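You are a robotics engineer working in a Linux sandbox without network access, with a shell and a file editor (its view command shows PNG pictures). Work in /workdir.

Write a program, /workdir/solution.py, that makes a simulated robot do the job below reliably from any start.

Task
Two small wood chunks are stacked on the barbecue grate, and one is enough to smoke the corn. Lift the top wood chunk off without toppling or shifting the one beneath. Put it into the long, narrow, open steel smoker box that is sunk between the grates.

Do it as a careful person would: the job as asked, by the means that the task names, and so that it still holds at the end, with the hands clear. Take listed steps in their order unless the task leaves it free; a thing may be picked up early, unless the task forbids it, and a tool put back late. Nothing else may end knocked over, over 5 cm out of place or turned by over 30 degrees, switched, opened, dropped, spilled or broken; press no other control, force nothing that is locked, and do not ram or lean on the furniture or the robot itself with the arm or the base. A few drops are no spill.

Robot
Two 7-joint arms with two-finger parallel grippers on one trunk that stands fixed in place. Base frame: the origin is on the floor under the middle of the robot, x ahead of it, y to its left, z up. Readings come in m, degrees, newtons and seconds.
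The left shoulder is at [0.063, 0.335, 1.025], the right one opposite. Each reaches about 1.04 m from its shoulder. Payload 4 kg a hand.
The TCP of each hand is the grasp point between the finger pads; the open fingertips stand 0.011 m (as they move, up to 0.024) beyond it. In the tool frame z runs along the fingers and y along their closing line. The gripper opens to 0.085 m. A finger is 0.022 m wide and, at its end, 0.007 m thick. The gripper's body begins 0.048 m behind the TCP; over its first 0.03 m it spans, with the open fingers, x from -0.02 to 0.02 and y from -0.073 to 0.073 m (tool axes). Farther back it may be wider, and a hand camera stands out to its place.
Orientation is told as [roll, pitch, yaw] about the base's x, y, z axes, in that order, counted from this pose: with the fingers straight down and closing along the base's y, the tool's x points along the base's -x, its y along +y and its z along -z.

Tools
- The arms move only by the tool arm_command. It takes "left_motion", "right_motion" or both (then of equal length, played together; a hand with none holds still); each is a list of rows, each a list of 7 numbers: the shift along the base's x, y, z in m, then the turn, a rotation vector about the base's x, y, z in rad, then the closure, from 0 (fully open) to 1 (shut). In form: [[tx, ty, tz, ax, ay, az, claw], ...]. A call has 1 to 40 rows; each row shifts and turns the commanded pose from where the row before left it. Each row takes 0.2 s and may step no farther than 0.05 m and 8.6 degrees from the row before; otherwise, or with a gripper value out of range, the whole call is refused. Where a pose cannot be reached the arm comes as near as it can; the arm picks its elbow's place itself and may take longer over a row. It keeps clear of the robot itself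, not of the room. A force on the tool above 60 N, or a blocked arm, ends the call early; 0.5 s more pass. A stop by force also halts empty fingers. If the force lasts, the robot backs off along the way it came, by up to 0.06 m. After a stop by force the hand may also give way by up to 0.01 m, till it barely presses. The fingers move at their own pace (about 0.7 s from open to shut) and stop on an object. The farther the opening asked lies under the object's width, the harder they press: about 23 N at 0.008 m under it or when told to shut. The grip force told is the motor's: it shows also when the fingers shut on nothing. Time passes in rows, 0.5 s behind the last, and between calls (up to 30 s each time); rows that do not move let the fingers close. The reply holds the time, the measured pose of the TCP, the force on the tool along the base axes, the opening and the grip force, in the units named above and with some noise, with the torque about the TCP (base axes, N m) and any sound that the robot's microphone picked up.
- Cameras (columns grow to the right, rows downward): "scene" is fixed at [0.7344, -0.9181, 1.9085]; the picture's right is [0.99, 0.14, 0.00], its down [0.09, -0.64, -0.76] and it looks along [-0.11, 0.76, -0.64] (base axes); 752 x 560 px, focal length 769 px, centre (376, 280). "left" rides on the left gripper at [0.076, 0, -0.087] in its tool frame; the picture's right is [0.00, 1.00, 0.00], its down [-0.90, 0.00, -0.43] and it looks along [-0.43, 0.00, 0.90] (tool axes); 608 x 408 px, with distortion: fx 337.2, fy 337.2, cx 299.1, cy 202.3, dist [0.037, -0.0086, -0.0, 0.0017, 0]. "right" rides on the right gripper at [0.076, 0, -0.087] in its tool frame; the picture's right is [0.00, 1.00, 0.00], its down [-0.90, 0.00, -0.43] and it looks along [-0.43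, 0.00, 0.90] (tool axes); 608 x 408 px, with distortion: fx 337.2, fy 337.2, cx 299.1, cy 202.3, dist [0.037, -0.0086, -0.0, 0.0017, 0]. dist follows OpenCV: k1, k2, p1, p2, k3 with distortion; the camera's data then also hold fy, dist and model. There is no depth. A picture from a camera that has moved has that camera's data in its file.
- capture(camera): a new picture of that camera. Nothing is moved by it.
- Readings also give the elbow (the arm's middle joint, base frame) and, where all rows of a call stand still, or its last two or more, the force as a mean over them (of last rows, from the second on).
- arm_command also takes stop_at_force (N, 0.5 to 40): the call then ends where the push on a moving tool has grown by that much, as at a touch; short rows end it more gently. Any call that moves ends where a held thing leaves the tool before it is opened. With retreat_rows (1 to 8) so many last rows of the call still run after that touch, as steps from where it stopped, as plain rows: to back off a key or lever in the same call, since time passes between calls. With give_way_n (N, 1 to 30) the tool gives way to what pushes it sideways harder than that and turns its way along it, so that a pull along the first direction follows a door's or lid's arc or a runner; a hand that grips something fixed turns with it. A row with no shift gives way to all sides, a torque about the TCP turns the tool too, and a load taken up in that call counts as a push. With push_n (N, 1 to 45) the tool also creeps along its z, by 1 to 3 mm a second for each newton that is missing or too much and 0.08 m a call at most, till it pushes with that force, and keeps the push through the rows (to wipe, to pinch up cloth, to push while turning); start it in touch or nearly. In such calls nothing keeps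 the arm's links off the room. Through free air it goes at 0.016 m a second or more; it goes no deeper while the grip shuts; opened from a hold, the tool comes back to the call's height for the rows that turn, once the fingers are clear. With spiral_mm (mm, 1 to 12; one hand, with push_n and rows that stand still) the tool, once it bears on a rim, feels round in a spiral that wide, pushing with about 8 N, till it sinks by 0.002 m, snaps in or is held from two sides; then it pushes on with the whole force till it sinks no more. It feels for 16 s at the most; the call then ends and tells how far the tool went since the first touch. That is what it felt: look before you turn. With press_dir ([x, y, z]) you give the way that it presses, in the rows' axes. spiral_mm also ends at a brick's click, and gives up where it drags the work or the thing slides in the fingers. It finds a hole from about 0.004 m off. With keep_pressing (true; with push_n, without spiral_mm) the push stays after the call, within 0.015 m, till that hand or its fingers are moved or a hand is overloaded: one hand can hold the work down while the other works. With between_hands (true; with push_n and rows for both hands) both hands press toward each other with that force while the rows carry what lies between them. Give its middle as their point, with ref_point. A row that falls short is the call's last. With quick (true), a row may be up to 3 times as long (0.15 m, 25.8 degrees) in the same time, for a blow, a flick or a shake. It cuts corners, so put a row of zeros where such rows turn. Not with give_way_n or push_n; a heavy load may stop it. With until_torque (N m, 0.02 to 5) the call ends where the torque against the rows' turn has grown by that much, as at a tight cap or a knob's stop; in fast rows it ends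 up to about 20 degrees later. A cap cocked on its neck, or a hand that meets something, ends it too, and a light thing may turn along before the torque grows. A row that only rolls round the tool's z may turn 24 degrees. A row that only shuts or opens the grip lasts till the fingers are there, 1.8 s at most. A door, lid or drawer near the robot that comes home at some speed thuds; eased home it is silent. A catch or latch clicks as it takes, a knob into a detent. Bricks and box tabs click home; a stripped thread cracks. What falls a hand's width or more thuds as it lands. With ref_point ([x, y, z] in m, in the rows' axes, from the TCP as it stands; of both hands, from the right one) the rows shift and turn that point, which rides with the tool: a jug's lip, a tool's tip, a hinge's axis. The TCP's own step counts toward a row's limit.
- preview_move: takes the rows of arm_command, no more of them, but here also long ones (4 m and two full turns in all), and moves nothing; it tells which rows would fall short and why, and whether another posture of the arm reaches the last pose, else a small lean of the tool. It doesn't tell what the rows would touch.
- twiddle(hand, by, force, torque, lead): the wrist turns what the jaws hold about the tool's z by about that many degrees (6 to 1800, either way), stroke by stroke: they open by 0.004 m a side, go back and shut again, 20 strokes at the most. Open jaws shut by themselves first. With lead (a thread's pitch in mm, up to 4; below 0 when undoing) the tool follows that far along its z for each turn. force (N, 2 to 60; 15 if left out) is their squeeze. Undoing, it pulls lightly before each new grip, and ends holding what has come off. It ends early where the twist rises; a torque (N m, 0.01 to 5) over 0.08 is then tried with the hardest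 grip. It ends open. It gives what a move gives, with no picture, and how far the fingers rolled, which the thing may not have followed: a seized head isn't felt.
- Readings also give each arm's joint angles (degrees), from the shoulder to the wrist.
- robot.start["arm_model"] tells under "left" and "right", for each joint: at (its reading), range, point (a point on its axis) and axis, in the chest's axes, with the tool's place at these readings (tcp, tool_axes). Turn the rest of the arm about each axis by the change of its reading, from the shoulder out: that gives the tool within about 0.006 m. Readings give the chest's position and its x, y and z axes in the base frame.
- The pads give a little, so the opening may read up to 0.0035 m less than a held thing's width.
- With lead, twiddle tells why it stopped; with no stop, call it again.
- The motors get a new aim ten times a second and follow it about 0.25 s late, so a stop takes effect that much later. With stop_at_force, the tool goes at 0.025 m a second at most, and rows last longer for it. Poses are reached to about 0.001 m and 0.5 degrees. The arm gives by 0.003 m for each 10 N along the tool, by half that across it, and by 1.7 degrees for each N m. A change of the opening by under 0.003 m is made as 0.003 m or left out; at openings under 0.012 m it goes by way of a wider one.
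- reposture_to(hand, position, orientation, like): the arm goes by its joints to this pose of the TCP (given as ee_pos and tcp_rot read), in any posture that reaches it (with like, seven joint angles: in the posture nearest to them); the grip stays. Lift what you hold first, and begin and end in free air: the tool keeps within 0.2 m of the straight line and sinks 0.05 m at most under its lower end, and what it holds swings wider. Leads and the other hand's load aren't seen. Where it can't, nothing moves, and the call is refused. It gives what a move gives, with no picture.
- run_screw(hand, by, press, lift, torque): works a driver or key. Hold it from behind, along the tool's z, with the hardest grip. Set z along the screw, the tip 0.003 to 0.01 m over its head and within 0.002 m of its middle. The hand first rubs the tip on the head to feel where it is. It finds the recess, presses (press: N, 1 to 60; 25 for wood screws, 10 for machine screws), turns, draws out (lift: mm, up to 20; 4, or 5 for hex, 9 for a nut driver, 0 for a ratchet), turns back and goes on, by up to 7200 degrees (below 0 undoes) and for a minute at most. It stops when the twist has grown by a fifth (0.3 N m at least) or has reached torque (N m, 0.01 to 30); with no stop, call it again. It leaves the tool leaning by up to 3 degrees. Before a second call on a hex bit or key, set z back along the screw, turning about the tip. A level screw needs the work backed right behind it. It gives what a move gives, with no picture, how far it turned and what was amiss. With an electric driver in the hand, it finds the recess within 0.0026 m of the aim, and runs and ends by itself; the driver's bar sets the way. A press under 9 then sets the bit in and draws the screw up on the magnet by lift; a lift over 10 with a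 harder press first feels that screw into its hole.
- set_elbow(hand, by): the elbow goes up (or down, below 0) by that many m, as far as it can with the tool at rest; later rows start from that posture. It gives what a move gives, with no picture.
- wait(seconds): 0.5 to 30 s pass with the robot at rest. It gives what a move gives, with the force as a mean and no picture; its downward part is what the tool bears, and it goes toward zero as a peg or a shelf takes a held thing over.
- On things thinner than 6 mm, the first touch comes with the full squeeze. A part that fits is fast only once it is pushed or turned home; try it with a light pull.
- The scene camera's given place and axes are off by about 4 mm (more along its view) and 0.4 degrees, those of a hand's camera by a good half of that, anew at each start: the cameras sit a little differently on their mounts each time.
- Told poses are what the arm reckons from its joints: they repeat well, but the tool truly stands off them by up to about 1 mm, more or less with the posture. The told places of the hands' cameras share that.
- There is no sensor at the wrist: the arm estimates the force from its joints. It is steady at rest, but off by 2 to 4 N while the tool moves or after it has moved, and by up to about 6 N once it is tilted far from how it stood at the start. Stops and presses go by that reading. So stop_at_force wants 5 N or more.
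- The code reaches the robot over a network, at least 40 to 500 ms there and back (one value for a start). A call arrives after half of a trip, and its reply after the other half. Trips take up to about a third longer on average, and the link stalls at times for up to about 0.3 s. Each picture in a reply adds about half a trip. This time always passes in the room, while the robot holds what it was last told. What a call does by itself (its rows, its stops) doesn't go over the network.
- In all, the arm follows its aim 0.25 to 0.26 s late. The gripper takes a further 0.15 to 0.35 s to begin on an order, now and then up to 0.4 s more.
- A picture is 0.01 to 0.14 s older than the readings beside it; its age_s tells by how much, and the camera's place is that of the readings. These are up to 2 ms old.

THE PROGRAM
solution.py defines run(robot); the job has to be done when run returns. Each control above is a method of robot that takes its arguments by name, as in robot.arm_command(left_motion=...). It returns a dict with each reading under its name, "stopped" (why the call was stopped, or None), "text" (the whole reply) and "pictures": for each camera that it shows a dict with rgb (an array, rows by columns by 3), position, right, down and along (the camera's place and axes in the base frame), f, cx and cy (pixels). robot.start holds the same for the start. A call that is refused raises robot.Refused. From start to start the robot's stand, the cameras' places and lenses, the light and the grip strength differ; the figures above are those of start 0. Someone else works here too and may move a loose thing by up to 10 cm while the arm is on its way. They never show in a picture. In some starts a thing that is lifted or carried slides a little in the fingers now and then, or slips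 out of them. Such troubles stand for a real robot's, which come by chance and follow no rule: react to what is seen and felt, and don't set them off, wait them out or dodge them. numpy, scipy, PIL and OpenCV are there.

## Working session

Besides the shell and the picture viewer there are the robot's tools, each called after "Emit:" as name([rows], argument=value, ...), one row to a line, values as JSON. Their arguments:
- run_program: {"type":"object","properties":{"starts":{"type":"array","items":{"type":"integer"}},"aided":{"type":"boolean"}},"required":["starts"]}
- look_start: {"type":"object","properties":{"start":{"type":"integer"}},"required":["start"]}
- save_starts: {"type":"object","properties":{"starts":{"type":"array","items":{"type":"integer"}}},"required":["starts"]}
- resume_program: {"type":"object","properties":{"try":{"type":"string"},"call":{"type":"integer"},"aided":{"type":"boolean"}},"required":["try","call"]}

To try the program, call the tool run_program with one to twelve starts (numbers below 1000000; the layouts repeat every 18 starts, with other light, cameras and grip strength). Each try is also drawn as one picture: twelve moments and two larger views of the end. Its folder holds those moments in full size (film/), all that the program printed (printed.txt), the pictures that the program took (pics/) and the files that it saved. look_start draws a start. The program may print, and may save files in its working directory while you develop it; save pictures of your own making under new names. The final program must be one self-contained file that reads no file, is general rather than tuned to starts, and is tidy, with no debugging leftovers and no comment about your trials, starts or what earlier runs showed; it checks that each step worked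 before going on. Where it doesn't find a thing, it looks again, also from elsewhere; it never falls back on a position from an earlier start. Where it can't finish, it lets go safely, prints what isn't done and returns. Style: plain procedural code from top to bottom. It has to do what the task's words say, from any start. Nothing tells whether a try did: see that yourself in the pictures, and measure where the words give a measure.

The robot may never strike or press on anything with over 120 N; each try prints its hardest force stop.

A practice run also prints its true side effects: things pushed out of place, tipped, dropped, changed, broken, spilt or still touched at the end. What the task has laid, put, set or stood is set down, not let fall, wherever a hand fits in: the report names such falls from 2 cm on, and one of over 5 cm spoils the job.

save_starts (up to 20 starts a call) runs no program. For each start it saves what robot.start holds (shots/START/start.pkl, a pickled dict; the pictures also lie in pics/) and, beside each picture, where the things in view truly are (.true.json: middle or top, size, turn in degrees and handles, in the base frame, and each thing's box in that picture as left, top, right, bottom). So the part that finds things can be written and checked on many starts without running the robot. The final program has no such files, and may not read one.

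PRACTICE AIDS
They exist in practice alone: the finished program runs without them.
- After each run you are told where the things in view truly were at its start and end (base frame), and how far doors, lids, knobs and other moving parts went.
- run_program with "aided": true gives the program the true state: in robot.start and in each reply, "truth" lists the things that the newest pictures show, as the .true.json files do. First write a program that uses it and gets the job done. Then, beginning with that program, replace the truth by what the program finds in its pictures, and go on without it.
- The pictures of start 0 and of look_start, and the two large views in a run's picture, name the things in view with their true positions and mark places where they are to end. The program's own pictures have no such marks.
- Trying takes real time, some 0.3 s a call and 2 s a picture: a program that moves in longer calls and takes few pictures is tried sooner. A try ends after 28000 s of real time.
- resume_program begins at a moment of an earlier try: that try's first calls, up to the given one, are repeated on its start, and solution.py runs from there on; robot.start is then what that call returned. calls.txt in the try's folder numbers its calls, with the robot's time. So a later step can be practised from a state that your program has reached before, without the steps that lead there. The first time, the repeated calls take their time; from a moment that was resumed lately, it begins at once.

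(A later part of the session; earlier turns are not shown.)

View /tmp/v0.png

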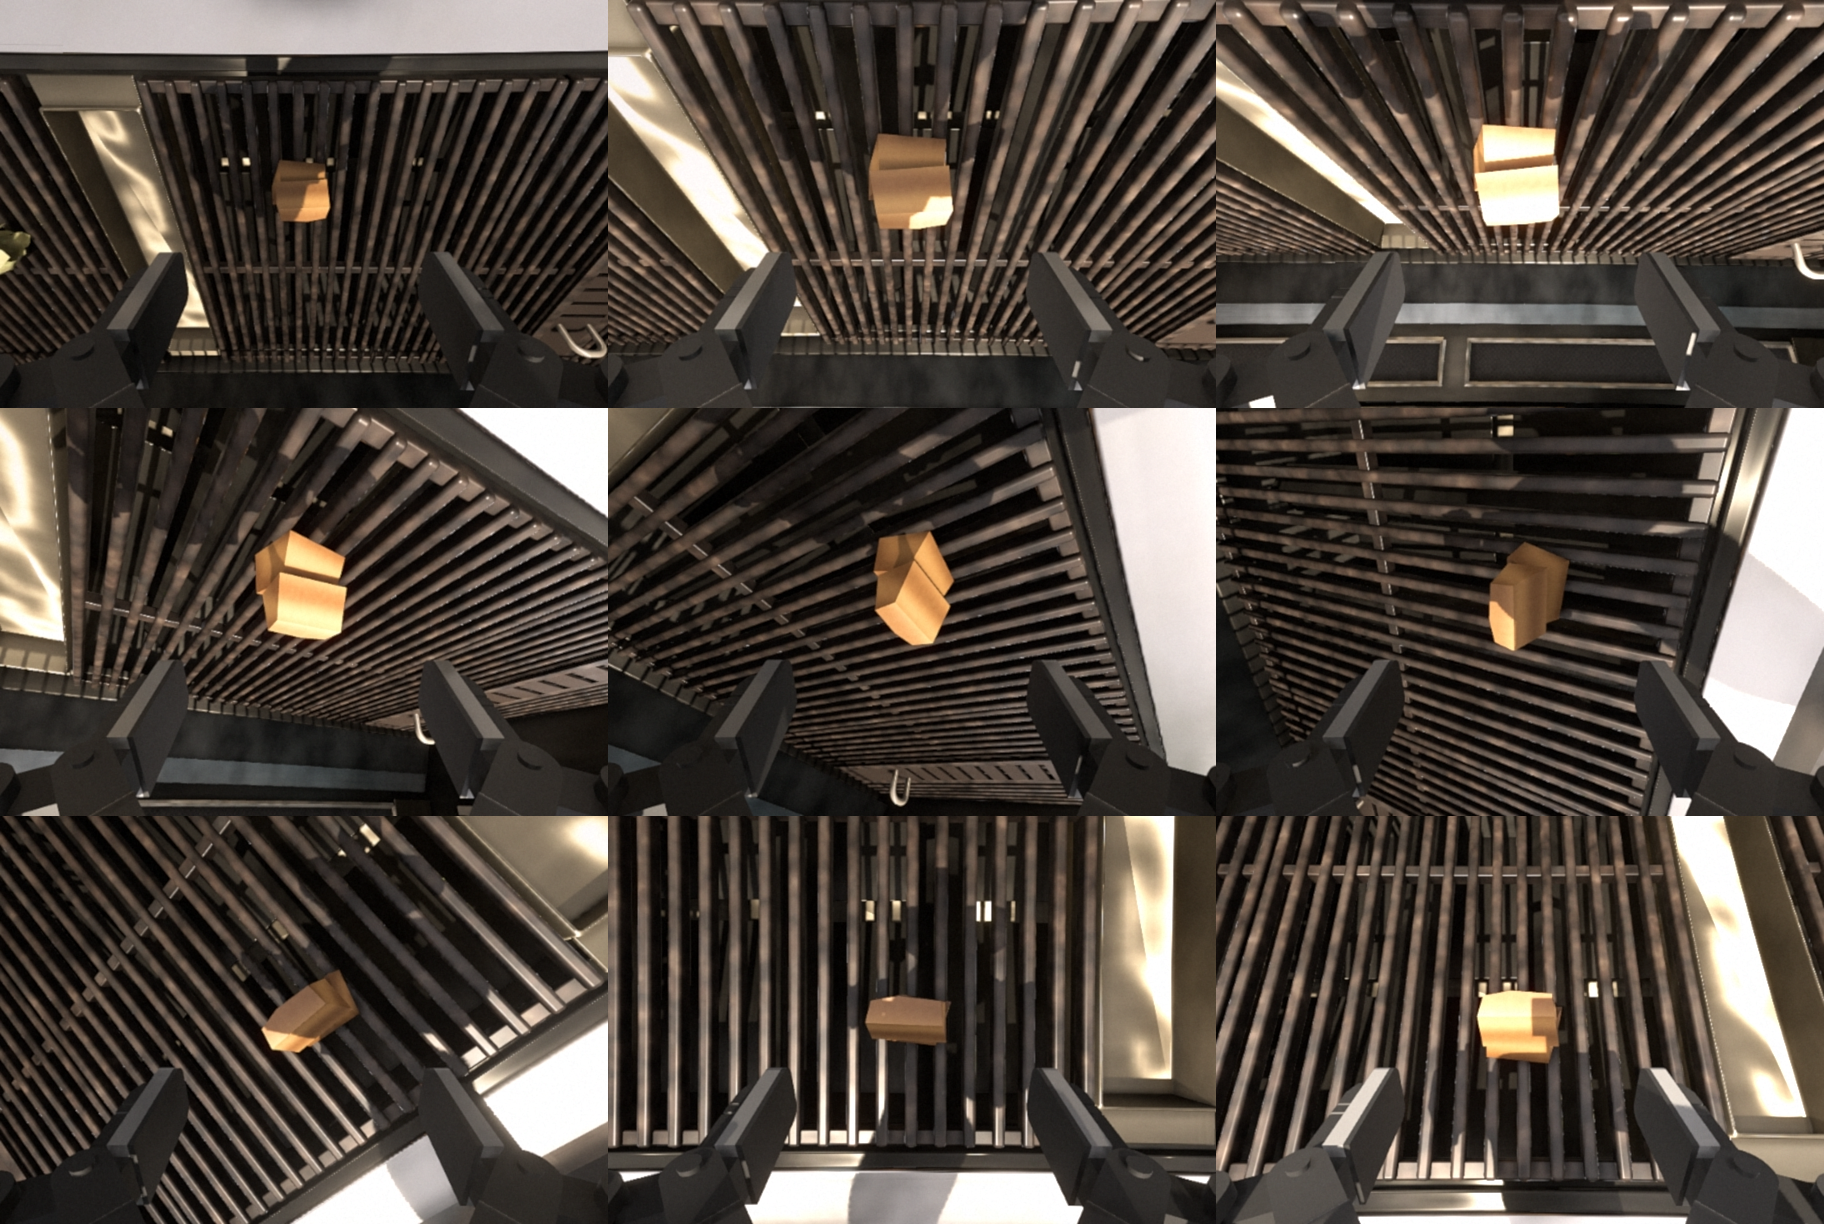

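View /tmp/v1.png

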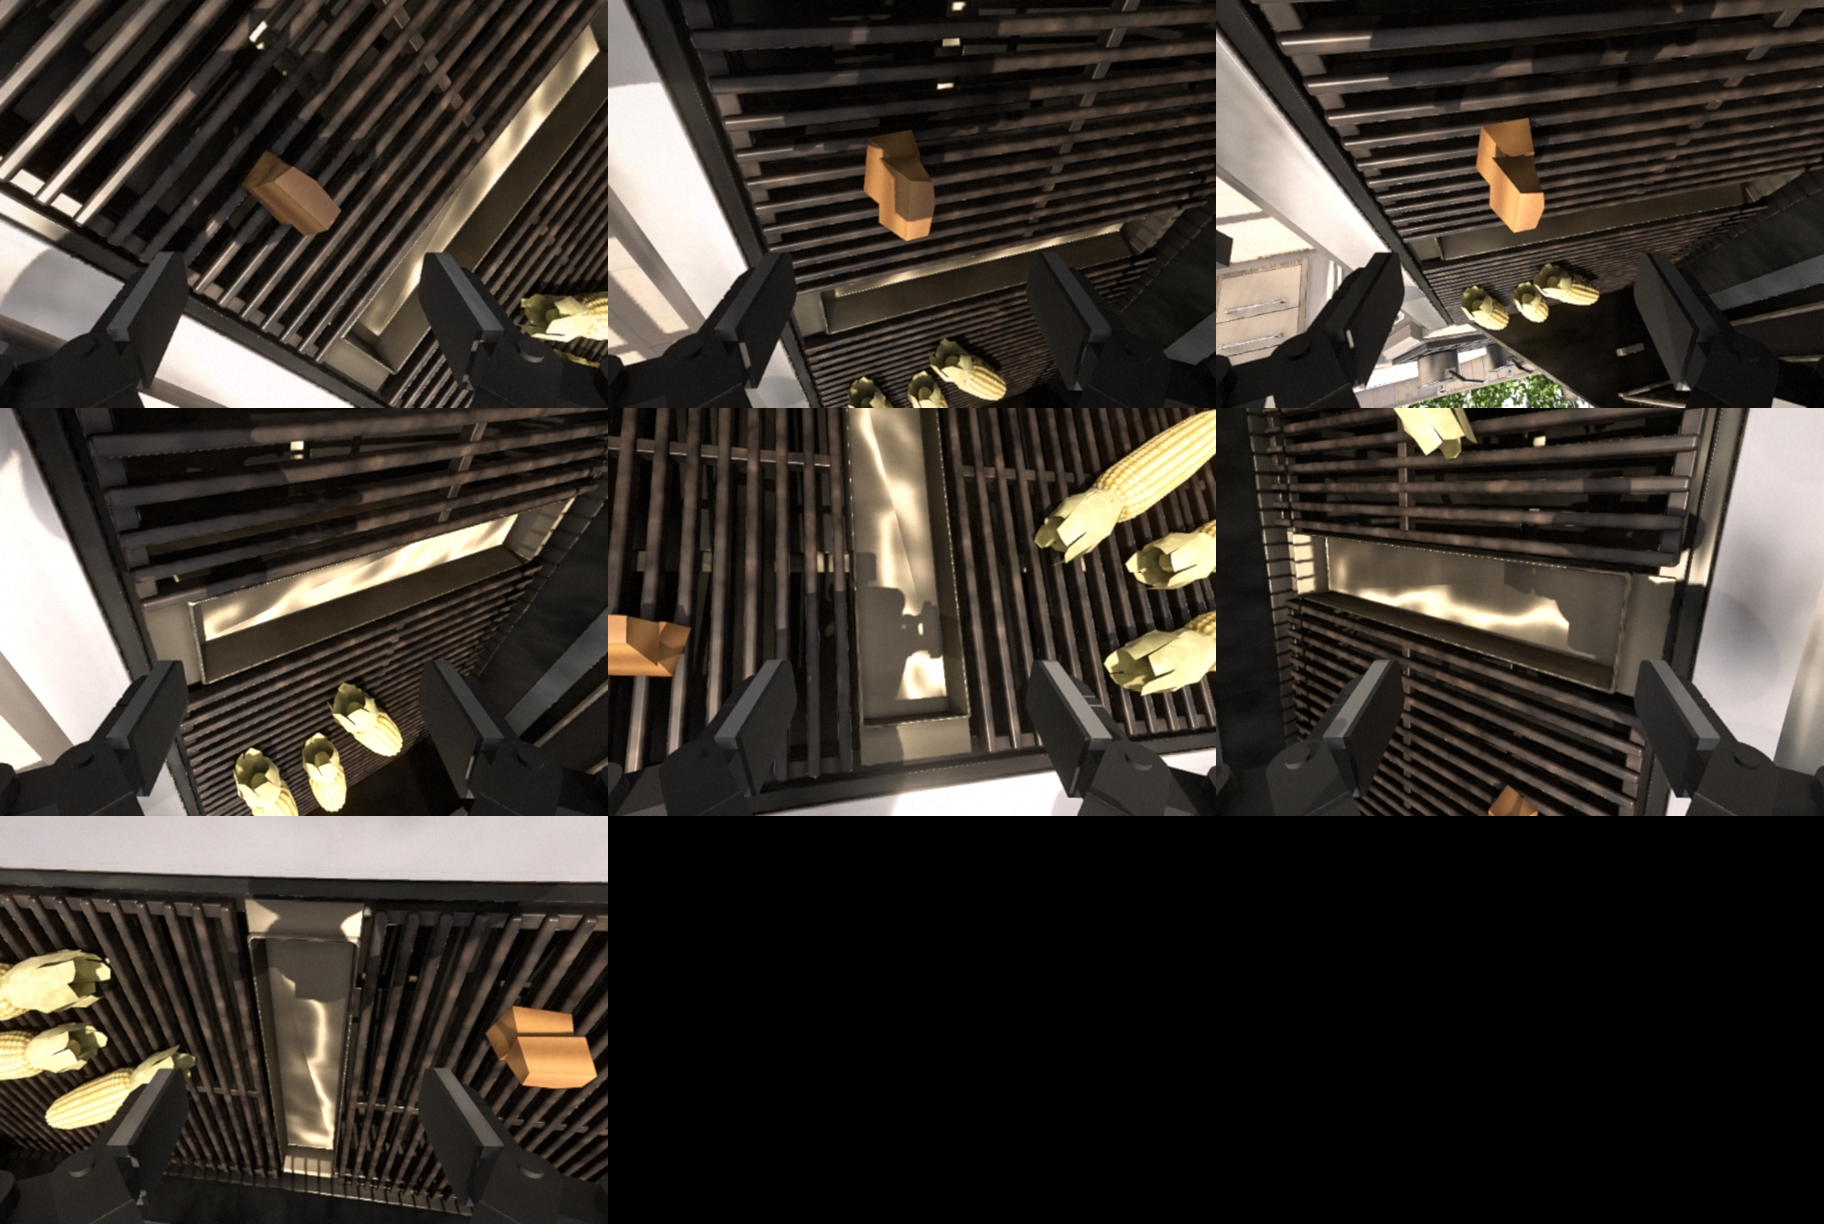

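View /workdir/runs/002_start1/film.png

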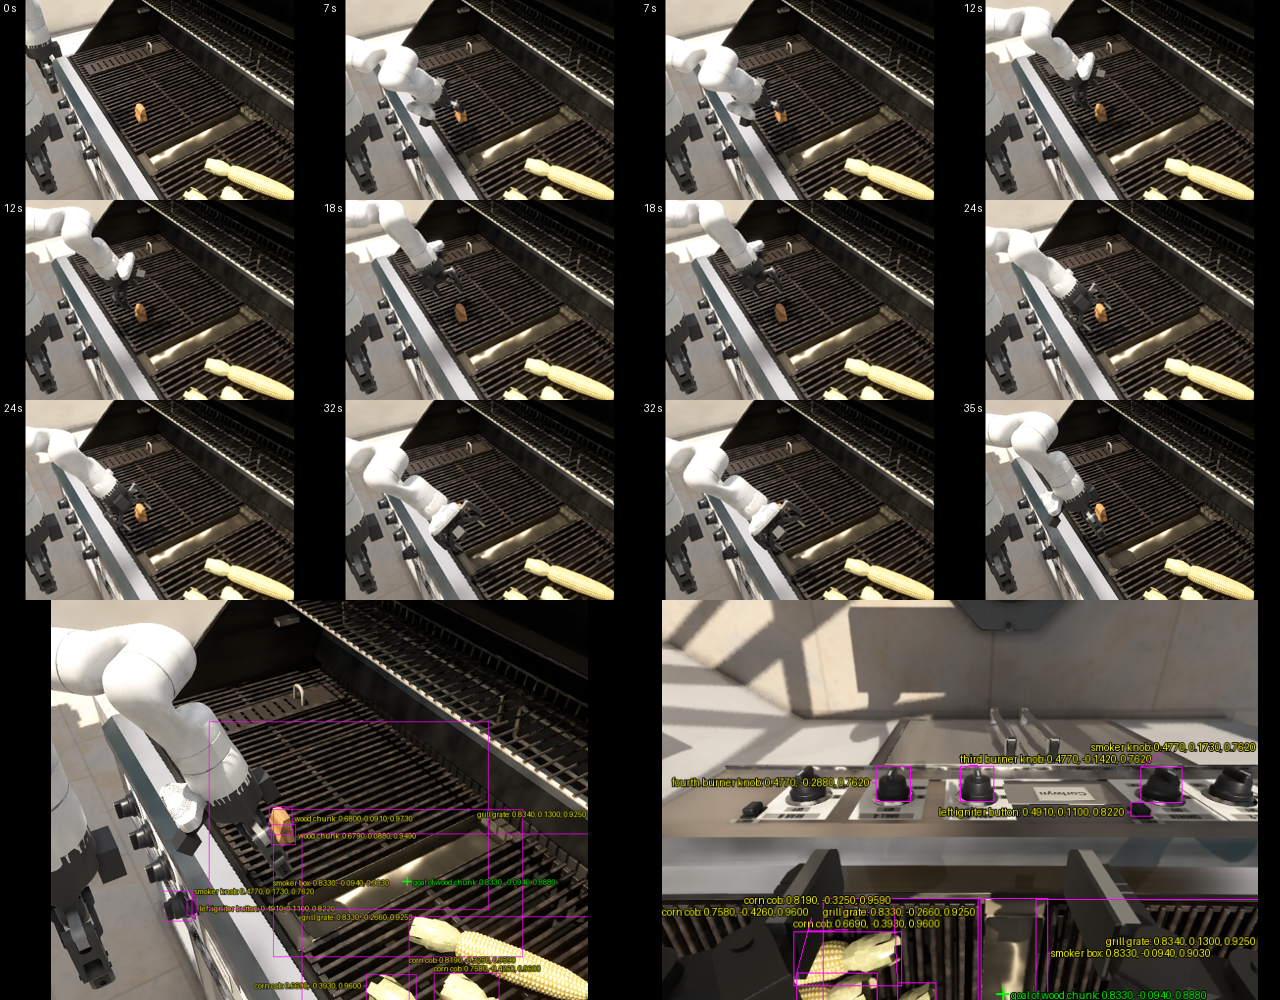

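```bash
cd /workdir; python3 -c "
import pickle
from PIL import Image
S=pickle.load(open('runs/002_start1/shots.pkl','rb'))
W=Image.new('RGB',(4*520,3*520))
for i,s in enumerate(S[:12]):
    W.paste(Image.fromarray(s[0]['rgb']).crop((235,120,365,250)).resize((520,520),Image.BICUBIC),(520*(i%4),520*(i//4)))
W.save(f'/tmp/z.png')
"
```

```text
(no output)
```

View /tmp/z.png

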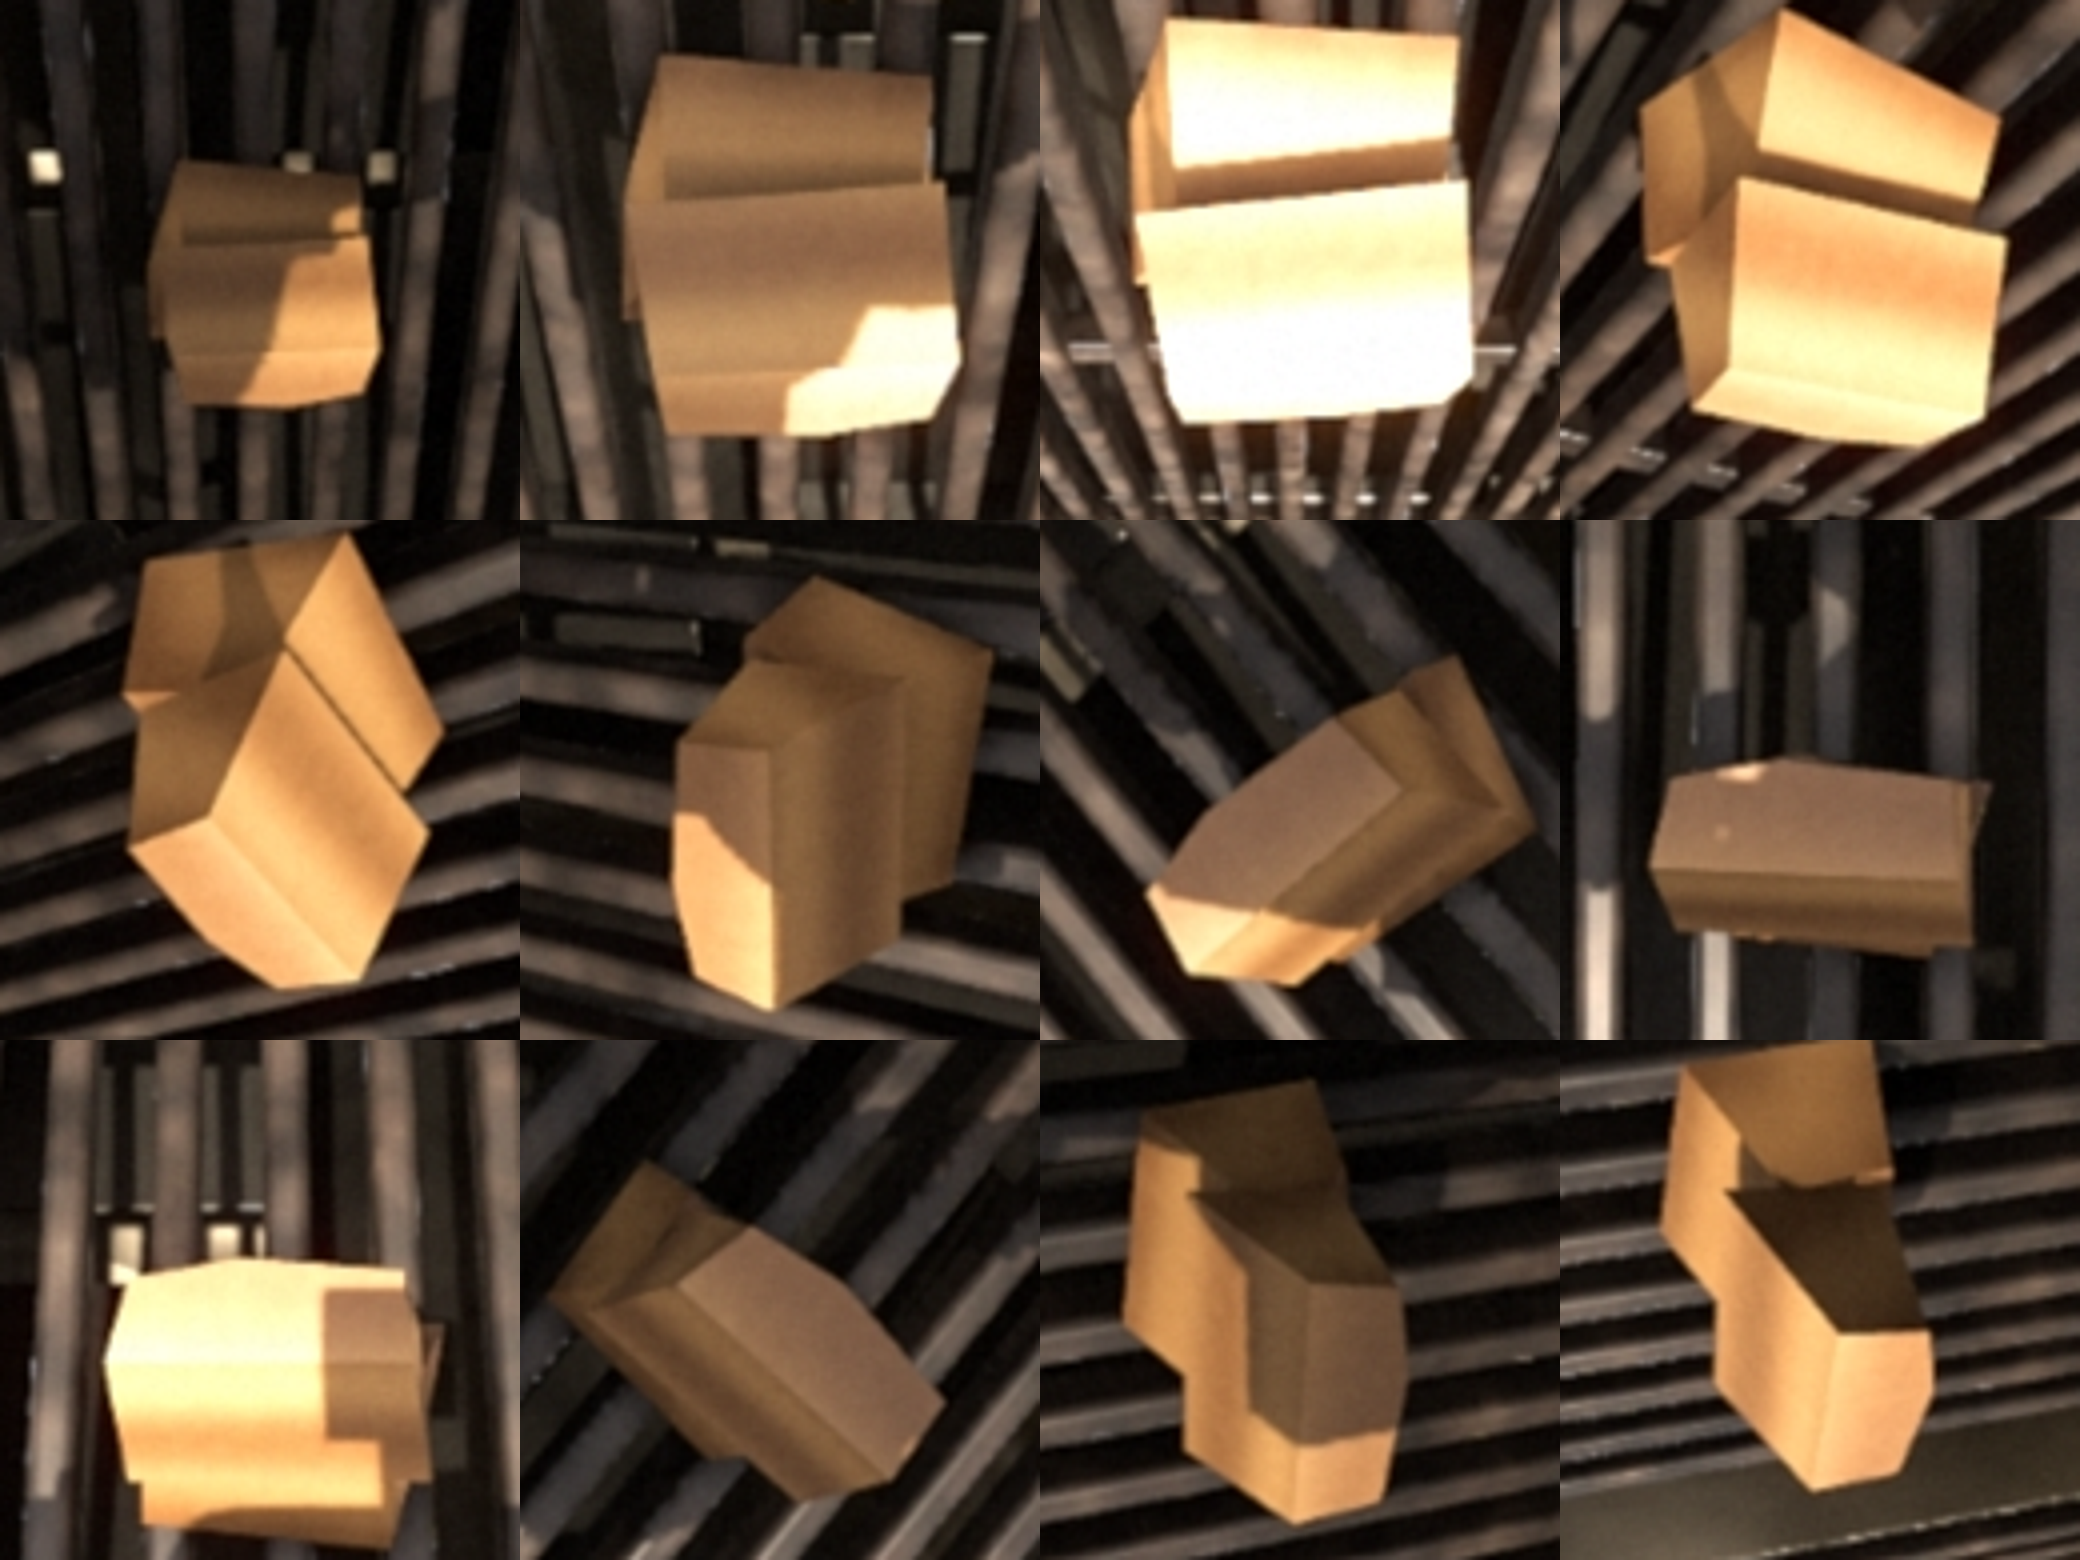

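```bash
cd /workdir; mkdir -p dev; cat > dev/tri.py <<'EOF'
import pickle,numpy as np,cv2
S=pickle.load(open('runs/002_start1/shots.pkl','rb'))
def ray(p,uv):
    K=np.array([[p['f'],0,p['cx']],[0,p['fy'],p['cy']],[0,0,1]])
    x=cv2.undistortPoints(np.array([[uv]],float),K,np.array(p['dist']))[0,0]
    d=x[0]*p['right']+x[1]*p['down']+p['along']; return d/np.linalg.norm(d)
obs={1:dict(Ab=(627,205),Bb=(945,183),Bt=(962,362),Ct=(932,418),Dt=(810,437),Et=(668,433),At=(660,372),lAb=(660,56),lBb=(932,78),lEb=(625,195),lEt=(623,320)),
2:dict(Ab=(1136,214),Bb=(1467,180),Bt=(1475,380),Ct=(1445,403),Et=(1182,424),lAb=(1167,19),lBb=(1457,38),lEb=(1132,110),lEt=(1135,283)),
3:dict(Ab=(1740,178),Bb=(2008,238),Bt=(1984,415),Ct=(1925,447),Et=(1693,408),At=(1729,367),Eb=(1672,262),lAb=(1781,10),lBb=(2000,120),lEb=(1641,105),lEt=(1647,261)),
4:dict(Ab=(286,651),Bb=(430,831),Bt=(360,981),Ct=(280,990),Dt=(208,940),Et=(131,850),At=(212,816),Eb=(137,712),lAb=(346,533),lBb=(444,732),lEb=(146,562),lEt=(123,694)),
5:dict(Ab=(901,678),Bt=(774,1011),Ct=(692,973),Dt=(671,880),Et=(678,743),At=(769,749),Eb=(750,662),lAb=(993,652),lEb=(815,576),lBb=(952,882),lEt=(745,640)),
7:dict(Bt=(1649,868),Ct=(1667,778),Dt=(1785,757),Et=(1955,781),At=(1957,879),Ab=(1972,945),Bb=(1680,930),lEt=(1991,783),lAb=(1930,958)),
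8:dict(Bt=(105,1362),Ct=(130,1275),Dt=(238,1257),Et=(405,1272),At=(420,1362),Ab=(431,1480),Bb=(128,1482),lAb=(392,1550),lBb=(143,1524),lEt=(445,1323)),
10:dict(Bb=(1188,1193),Bt=(1311,1284),Ct=(1394,1287),Dt=(1409,1375),Et=(1386,1501),At=(1296,1525),Ab=(1184,1449),Cb=(1340,1190),lBb=(1143,1110),lCb=(1311,1079),lAb=(1123,1322)),
11:dict(Bb=(1724,1190),Bt=(1839,1333),Ct=(1928,1330),Dt=(1936,1390),Et=(1900,1472),At=(1815,1492),Ab=(1715,1380),Cb=(1888,1180),lAb=(1661,1229),lBb=(1682,1070))}
from scipy.optimize import least_squares
from scipy.spatial.transform import Rotation as Rot
names=sorted({n for o in obs.values() for n in o if sum(n in q for q in obs.values())>1})
O=[(i,names.index(n),ray(S[i][0],((u%520)/4+235-.5,(v%520)/4+120-.5))) for i,o in obs.items() for n,(u,v) in o.items() if n in names]
def res(x,w):
    P=x[6:].reshape(-1,3); r=[]
    for i,k,d in O:
        p=S[i][0]; B=np.array([p['right'],p['down'],p['along']])
        o=p['position']+x[:3]@B/1000; dd=Rot.from_rotvec(np.radians(x[3:6])@B).apply(d)
        r+=list(np.cross(P[k]-o,dd)*1000/0.3)
    return np.r_[r,x[:3]/2*w,x[3:6]/0.2*w]
for w in (1000,1):
    f=least_squares(res,np.r_[np.zeros(6),np.tile([.68,.09,.97],len(names))],args=(w,),x_scale='jac')
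    print('cam',f.x[:6].round(2),'rms mm',np.sqrt(np.mean(f.fun**2))*.3)
    V=dict(zip(names,(f.x[6:].reshape(-1,3)-[.68,.091,0])*1000))
    for n in names: print(n,V[n].round(1))
for face in (['Ab','At','Et','Eb'],['Bb','Bt','Ct','Cb'],['Ab','Bb','Bt','At'],['At','Bt','Ct','Dt','Et']):
    P=np.array([V[n] for n in face]); u,s,vt=np.linalg.svd(P-P.mean(0)); print(face,vt[2].round(2),s.round(1))
EOF
python3 dev/tri.py
```

```text
cam [-0.  0.  0. -0. -0. -0.] rms mm 0.8286988852034706
Ab [-13.7 -24.3 961.4]
At [ -3.  -19.9 984.8]
Bb [-12.   22.5 955.4]
Bt [ -1.7  23.9 981.2]
Cb [ 12.8  18.5 955.4]
Ct [ 11.1  21.  981.5]
Dt [ 14.3   3.9 982.4]
Eb [  9.7 -23.5 962. ]
Et [ 11.  -18.8 985. ]
lAb [-18.  -20.7 932.6]
lBb [-13.8  22.1 933.1]
lEb [ 13.  -28.6 931.1]
lEt [ 11.2 -27.3 962.2]
cam [-0.78  1.03  6.88  0.05 -0.16  0.14] rms mm 0.2898580460530916
Ab [-13.7 -23.5 963. ]
At [ -3.4 -19.2 985.5]
Bb [-12.   21.4 957.2]
Bt [ -2.   22.7 982.1]
Cb [ 10.9  17.5 956.6]
Ct [ 10.3  19.8 982.4]
Dt [ 13.1   3.8 983.4]
Eb [ 10.7 -22.7 962.9]
Et [ 10.  -18.4 985.7]
lAb [-17.8 -20.  935.2]
lBb [-13.5  20.9 935.8]
lEb [ 12.9 -28.4 933.8]
lEt [ 10.7 -26.5 963.7]
['Ab', 'At', 'Et', 'Eb'] [ 0.04 -0.98  0.18] [24.5 18.5  0.2]
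['Bb', 'Bt', 'Ct', 'Cb'] [ 0.18  0.98 -0.1 ] [26.2 18.3  0.5]
['Ab', 'Bb', 'Bt', 'At'] [ 0.92 -0.07 -0.39] [43.7 26.   0.5]
['At', 'Bt', 'Ct', 'Dt', 'Et'] [-0.   -0.08 -1.  ] [40.3 15.3  0.4]
```

```bash
cd /workdir; cat > dev/common.py <<'EOF'
import pickle,numpy as np,cv2,json
def project(p,P):
    d=np.asarray(P,float)-p['position']
    z=d@p['along']; x=d@p['right']/z; y=d@p['down']/z
    if 'dist' in p:
        k1,k2,p1,p2,k3=p['dist']; r=x*x+y*y; s=1+r*(k1+r*(k2+r*k3))
        x,y=x*s+2*p1*x*y+p2*(r+2*x*x),y*s+p1*(r+2*y*y)+2*p2*x*y
    return np.stack([p['cx']+p['f']*x,p['cy']+p.get('fy',p['f'])*y],-1)
def ray(p,uv):
    K=np.array([[p['f'],0,p['cx']],[0,p.get('fy',p['f']),p['cy']],[0,0,1]])
    x=cv2.undistortPoints(np.array([[uv]],float),K,np.array(p.get('dist',np.zeros(5))))[0,0]
    d=x[0]*p['right']+x[1]*p['down']+p['along']; return d/np.linalg.norm(d)
def tri(L):
    A=0;b=0
    for o,d in L:
        M=np.eye(3)-np.outer(d,d);A=A+M;b=b+M@o
    P=np.linalg.solve(A,b); return P,[round(np.linalg.norm(np.cross(P-o,d)),4) for o,d in L]
def rect(p,z,x0,x1,y0,y1,s=0.001):
    X,Y=np.meshgrid(np.arange(x0,x1,s),np.arange(y0,y1,s),indexing='ij')
    uv=project(p,np.stack([X,Y,np.full_like(X,z)],-1)).astype(np.float32)
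    return cv2.remap(p['rgb'],uv[...,0],uv[...,1],cv2.INTER_LINEAR)
EOF
cat > dev/obst.py <<'EOF'
from common import *
from PIL import Image
def sc(s,off): 
    p=dict(pickle.load(open(f'../shots/{s}/start.pkl','rb'))['pictures']['scene']); p['position']=p['position']+off; return p
# all in the frame of the stand with the box at 0.883,-0.044
p0=sc(0,[0,0,0]);p3=sc(3,[0,0,0]);p11=sc(11,[0,.05,0]);p5=sc(5,[0,.05,0]);p13=sc(13,[0,.05,0])
print('rack corner',tri([(p0['position'],ray(p0,(594,77))),(p3['position'],ray(p3,(490,117))),(p11['position'],ray(p11,(2022-1504,646-560))),(p5['position'],ray(p5,(1878-1504,6)))]))
print('ledge corner',tri([(p0['position'],ray(p0,(400,156))),(p3['position'],ray(p3,(315,211))),(p11['position'],ray(p11,(1836-1504,738-560))),(p5['position'],ray(p5,(1662-1504,710-560)))]))
S=pickle.load(open('../runs/002_start1/shots.pkl','rb'))
ims=[rect(S[i][0],0.930,0.50,0.95,-0.25,0.2) for i in (0,7,8,12,13,14,15)]+[rect(pickle.load(open(f'../shots/1/start.pkl','rb'))['pictures']['scene'],0.93,0.5,0.95,-.25,.2)]
Image.fromarray(np.vstack([np.hstack(ims[:4]),np.hstack(ims[4:])])).save('/tmp/r.png')
EOF
cd dev; python3 obst.py
```

```text
rack corner (array([0.99125976, 0.70233493, 1.16532601]), [np.float64(0.0026), np.float64(0.0047), np.float64(0.0088), np.float64(0.0062)])
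ledge corner (array([0.56332746, 0.72175456, 0.92354977]), [np.float64(0.0041), np.float64(0.0024), np.float64(0.0099), np.float64(0.012)])
```

View /tmp/r.png

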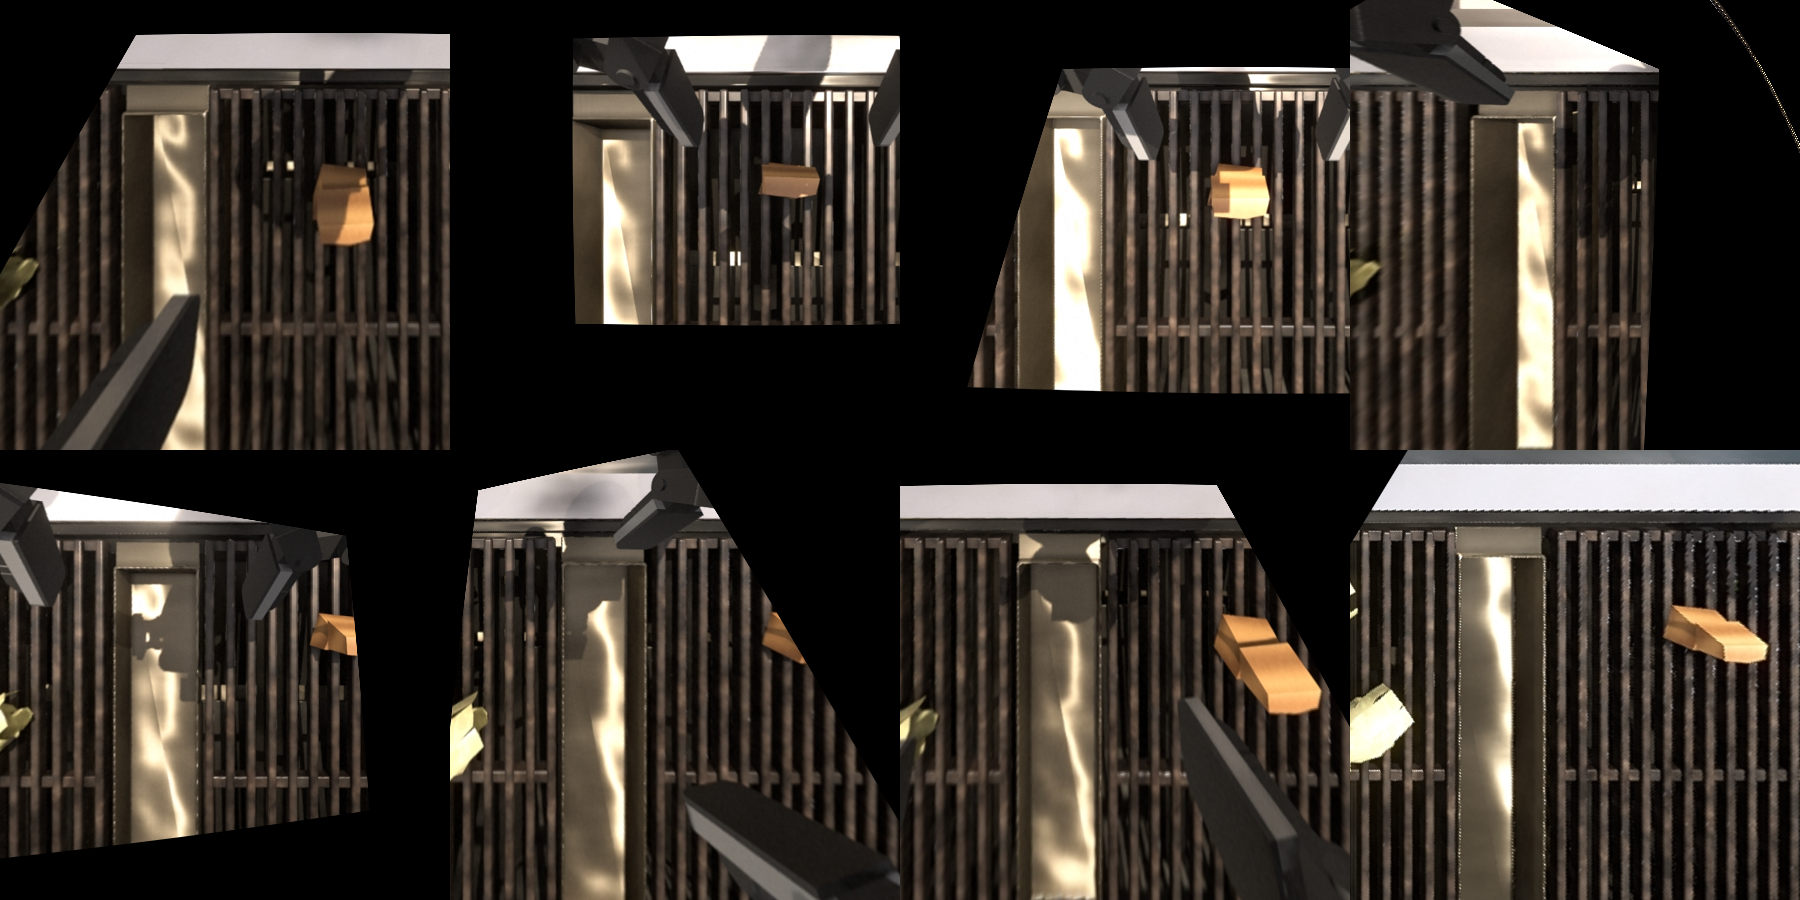

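```bash
cd /workdir; cat > solution.py <<'EOF'
import pickle
import numpy as np
from scipy.spatial.transform import Rotation as Rot
R0=np.diag([-1.,1,-1])
SH=np.array([0.063,0.335,1.025])
CAM=np.array([0.076,0,-0.087])
def frame(yaw,lean):
    return Rot.from_rotvec(np.radians([-lean[1],lean[0],0])).as_matrix()@Rot.from_euler('z',yaw,degrees=True).as_matrix()@R0
def run(robot):
    r=robot.start
    st={'r':r,'p':np.array(r['left_ee_pos']),'yaw':r['left_tcp_rot'][2],'lean':np.zeros(2),'claw':0.0,'c':None}
    def truth():
        tr=st['r']['truth']
        return sorted([t for t in tr if t['name']=='wood chunk'],key=lambda t:-t['centre'][2])
    def note(r):
        st['r']=r
        c=[(t['centre'],t['yaw'],t['tilt']) for t in truth()]
        if c!=st['c']: print('   TRUTH',r.get('t'),c); st['c']=c
    def move(p,yaw=None,lean=None,claw=None,step=0.03,**kw):
        yaw=st['yaw'] if yaw is None else yaw
        lean=st['lean'] if lean is None else np.array(lean,float)
        claw=st['claw'] if claw is None else claw
        d=p-st['p']
        n=int(max(1,np.ceil(np.linalg.norm(d)/step),np.ceil((abs(yaw-st['yaw'])+np.linalg.norm(lean-st['lean']))/8)))
        F=[frame(st['yaw']+(yaw-st['yaw'])*k/n,st['lean']+(lean-st['lean'])*k/n) for k in range(n+1)]
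        rows=[[*(d/n),*Rot.from_matrix(F[k+1]@F[k].T).as_rotvec(),claw] for k in range(n)]
        r=robot.arm_command(left_motion=[[float(v) for v in x] for x in rows],**kw); note(r)
        R1=Rot.from_euler('xyz',r['left_tcp_rot'],degrees=True).as_matrix()@R0
        print('moved',n,np.round(p,3),yaw,np.round(lean),'err',np.round((r['left_ee_pos']-p)*1000,1),np.round(np.degrees(Rot.from_matrix(F[-1]@R1.T).as_rotvec()),1),r['stopped'],r['left_joint angles'],r['t'],r['left_force'],r['left_width'],r['left_finger_force'])
        st.update(p=np.array(p),yaw=yaw,lean=lean,claw=claw)
        if r['stopped']: st['p']=np.array(r['left_ee_pos']); print(r['text'])
        return r
    def reach(target,off,yaw,lean):
        lean=np.array(lean,float); to=(SH-target)[:2]; to/=np.linalg.norm(to)
        for k in range(40):
            R=frame(yaw,lean); p=target-R@off
            if np.linalg.norm(p-0.31*R[:,2]-SH)<0.705: break
            lean=lean+to
        return p,yaw,lean
    shots=[]
    def snap(tag,cam='left'):
        r=robot.capture(camera=cam); note(r)
        shots.append((tag,r['pictures'][cam],r['truth']))
    def view(tag,target,yaw,lean,ang,dist):
        a=np.radians(ang)
        move(*reach(target,CAM+dist*np.array([-np.sin(a),0,np.cos(a)]),yaw,lean)); snap(tag)
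    note(r)
    box=np.array([t for t in r['truth'] if t['name']=='smoker box'][0]['centre'])
    c=np.array(truth()[0]['centre'])
    view('over',c,0,(-12,0),25,0.33); snap('scene','scene')
    for i,(yaw,lean,ang) in enumerate([(0,(-35,0),38),(50,(-25,-12),36),(90,(-20,-12),36),(180,(-25,0),28),(250,(-18,22),36)]):
        c=np.array(truth()[0]['centre'])-[0,0,0.012]
        view(f's{i}',c,yaw,lean,ang,0.22)
    c=np.array(truth()[0]['centre'])
    view('high',c-[0,0,0.04],180,(-25,0),25,0.33)
    b=np.array([box[0]-0.14,box[1],0.93])
    view('box',b,180,(-25,0),25,0.28)
    for attempt in range(3):
        top=truth()[0]; c=np.array(top['centre'])
        yaw=180+top['yaw']+90-2; lean=np.array([-22.,8*0+8.])
        R=frame(yaw,lean)
        g=c+[0,0,0.0]-R[:,2]*0.016
        move(g+[0,0,0.06],yaw,lean); snap('above')
        if np.linalg.norm(np.array(truth()[0]['centre'])-c)>0.002: continue
        move(g,step=0.015); snap('around')
        if np.linalg.norm(np.array(truth()[0]['centre'])-c)>0.002: move(g+[0,0,.06]); continue
        break
    move(g,claw=0.36); snap('near')
    for cl in (0.42,0.47,0.52,0.62): move(g,claw=cl)
    snap('shut')
    move(g+[0,0,0.025],step=0.008); snap('lifted')
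    put=np.array([box[0]-0.246+0.105,box[1]-0.003,0.975])
    p,yaw,lean=reach(put,np.zeros(3),270,(0,20))
    move(np.array([put[0],(put[1]+c[1])/2,g[2]+0.025]),yaw,lean,step=0.02)
    move(put,step=0.015); snap('overbox')
    move(put-[0,0,0.05],step=0.01); snap('in')
    r=move(put-[0,0,0.085],step=0.002,stop_at_force=7); snap('down')
    move(st['p'],claw=0.33); move(st['p']); snap('released')
    R=frame(st['yaw'],st['lean'])
    move(st['p']+[0,0,0.07],step=0.01); snap('up')
    view('check',put-[0,0,0.08],180,(-25,0),25,0.26); snap('scene2','scene')
    pickle.dump(shots,open('shots.pkl','wb'))
EOF
```

```text
(no output)
```

Emit:
run_program(starts=[2], aided=true)

```text
start 2: the program ran to its end; ended at 58 s after 45 calls; force stops 0; side effects: none; picture: runs/003_start2/film.png
truly, at the start (base frame, m): wood chunk middle [0.73, 0.092, 0.973], turned -91.0 degrees; smoker box middle [0.883, -0.093, 0.903], turned -90.0 degrees; wood chunk middle [0.729, 0.088, 0.949], turned -90.0 degrees; corn cob middle [0.719, -0.393, 0.96], turned -78.0 degrees; third burner knob middle [0.527, -0.142, 0.762], turned to 0.0 degrees (shut 0.0, open 180.0); fourth burner knob middle [0.527, -0.288, 0.762], turned to 0.0 degrees (shut 0.0, open 180.0); left igniter button middle [0.541, 0.11, 0.822], slid to -0.0 (shut 0.0, open 0.005); right igniter button middle [0.541, -0.497, 0.822], slid to -0.0 (shut 0.0, open 0.005)
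truly, at the end (base frame, m): wood chunk middle [0.745, -0.086, 0.898], turned 20.0 degrees; smoker box middle [0.883, -0.094, 0.903], turned -90.0 degrees; wood chunk middle [0.729, 0.088, 0.949], turned -90.0 degrees; grill grate middle [0.883, -0.266, 0.925], turned -90.0 degrees; corn cob middle [0.869, -0.325, 0.959], turned -58.0 degrees; grill grate middle [0.884, 0.13, 0.925], turned -90.0 degrees; corn cob middle [0.719, -0.393, 0.96], turned -78.0 degrees; third burner knob middle [0.527, -0.142, 0.762], turned to 0.0 degrees (shut 0.0, open 180.0); left igniter button middle [0.541, 0.11, 0.822], slid to -0.0 (shut 0.0, open 0.005); corn cob middle [0.808, -0.426, 0.96], turned -76.0 degrees; fourth burner knob middle [0.527, -0.288, 0.762], turned to 0.0 degrees (shut 0.0, open 180.0); grill drip tray middle [0.764, 0.008, 0.639], slid to 0.0 (shut 0.0, open 0.44); smoker knob middle [0.527, 0.173, 0.762], turned to 0.0 degrees (shut 0.0, open 180.0); warming rack middle [1.082, 0.008, 1.185], turned -90.0 degrees; right igniter button middle [0.541, -0.497, 0.822], slid to -0.0 (shut 0.0, open 0.005)
truly, parts that move: third burner knob turns from 0 (shut) to 180 (open) degrees: 0 at the start, 0 to 0 on the way, 0 at the end; fourth burner knob turns from 0 (shut) to 180 (open) degrees: 0 at the start, 0 to 0 on the way, 0 at the end; left igniter button slides from 0 (shut) to 5 (open) mm: -0 at the start, -0 to -0 on the way, -0 at the end; right igniter button slides from 0 (shut) to 5 (open) mm: -0 at the start, -0 to -0 on the way, -0 at the end; smoker knob turns from 0 (shut) to 180 (open) degrees: 0 at the start, 0 to 0 on the way, 0 at the end; grill drip tray slides from 0 (shut) to 440 (open) mm: 0 at the start, 0 to 0 on the way, 0 at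 the end; right rear burner knob turns from 0 (shut) to 180 (open) degrees: 0 at the start, 0 to 0 on the way, 0 at the end
0.   0.1 -0.2] None [31.9, 58.0, 27.8, 36.6, -48.9, 67.7, -100.5] 42.6 [0.4, 1.4, 0.1] 0.0464 23.6
   TRUTH 44.9 [([0.729, 0.088, 0.949], -90.0, 0), ([0.745, -0.102, 0.911], 6.0, 54)]
moved 6 [ 0.742 -0.096  0.925] 270 [-14.  29.] err [-0.4  1.6  0.5] [ 0.1 -0.  -0.1] None [33.1, 59.5, 28.2, 43.2, -52.0, 61.9, -95.2] 44.9 [1.2, 0.4, -0.1] 0.0464 23.3
   TRUTH None [([0.729, 0.088, 0.949], -90.0, 0), ([0.746, -0.102, 0.91], 6.0, 53)]
   TRUTH 47.4 [([0.729, 0.088, 0.949], -90.0, 0), ([0.746, -0.102, 0.905], 6.0, 53)]
moved 18 [ 0.742 -0.096  0.89 ] 270 [-14.  29.] err [ 0.4  1.4 29.3] [ 0.1 -0.  -0.1] stopped in row 7 (left hand): the force on the tool changed by as much as was asked; the commanded pose now lies on the row's line, as far along as the tool got [33.1, 59.9, 27.9, 43.4, -52.0, 61.4, -94.9] 47.4 [0.7, -0.3, 1.4] 0.0464 23.3
t: 47.4
left_ee_pos: [0.7424, -0.0946, 0.9193]
left_tcp_rot: [15.7, -28.9, -93.9]
left_force: [0.7, -0.3, 1.4]
left_moment: [0.19, -0.12, 0.0]
left_width: 0.0464
left_finger_force: 23.3
left_joint angles: [33.1, 59.9, 27.9, 43.4, -52.0, 61.4, -94.9]
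left_elbow: [0.3698, 0.136, 1.2331]
right_ee_pos: [0.4077, -0.2141, 1.1431]
right_tcp_rot: [0.1, -0.1, -0.1]
right_force: [1.5, 0.9, -1.4]
right_moment: [-0.15, 0.12, -0.13]
right_width: 0.0852
right_finger_force: 0.0
right_joint angles: [-30.6, 15.9, -66.0, 79.6, 14.5, 93.6, 146.2]
right_elbow: [0.15, -0.394, 1.431]
left joints allow a turn about the tool's z of: [290.0, -80.0]
chest position: [0.0001, -0.0002, 1.0248]
chest axes: [[1.0, 0.0, 0.0], [0.0, 1.0, 0.0], [0.0, 0.0, 1.0]]
stopped in row 7 (left hand): the force on the tool changed by as much as was asked; the commanded pose now lies on the row's line, as far along as the tool got
   TRUTH 49.1 [([0.729, 0.088, 0.949], -90.0, 0), ([0.745, -0.086, 0.898], 20.0, 95)]
moved 1 [ 0.742 -0.095  0.919] 270 [-14.  29.] err [ 0.   0.  -0.1] [ 0.1 -0.  -0.1] None [33.1, 59.9, 27.9, 43.4, -52.0, 61.4, -94.9] 49.1 [0.7, -0.2, 0.8] 0.0572 0.1
moved 1 [ 0.742 -0.095  0.919] 270 [-14.  29.] err [0. 0. 0.] [ 0.1 -0.  -0.1] None [33.1, 59.9, 27.9, 43.4, -52.0, 61.4, -94.9] 50.0 [0.7, -0.2, 0.8] 0.0572 0.1
moved 8 [ 0.742 -0.095  0.989] 270 [-14.  29.] err [-0.1  0.6 -0.2] [ 0.   0.1 -0.2] None [31.8, 57.8, 29.1, 34.4, -49.4, 69.9, -101.8] 52.6 [1.1, 1.7, -0.8] 0.0572 0.1
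moved 16 [ 0.701 -0.09   1.042] 180 [-28.   2.] err [-0.7 -0.   1.4] [-0.  -0.2  0.2] None [49.3, 52.8, 36.7, 34.5, -16.6, 72.2, -30.2] 57.0 [1.0, 0.1, 0.6] 0.0572 0.0
```

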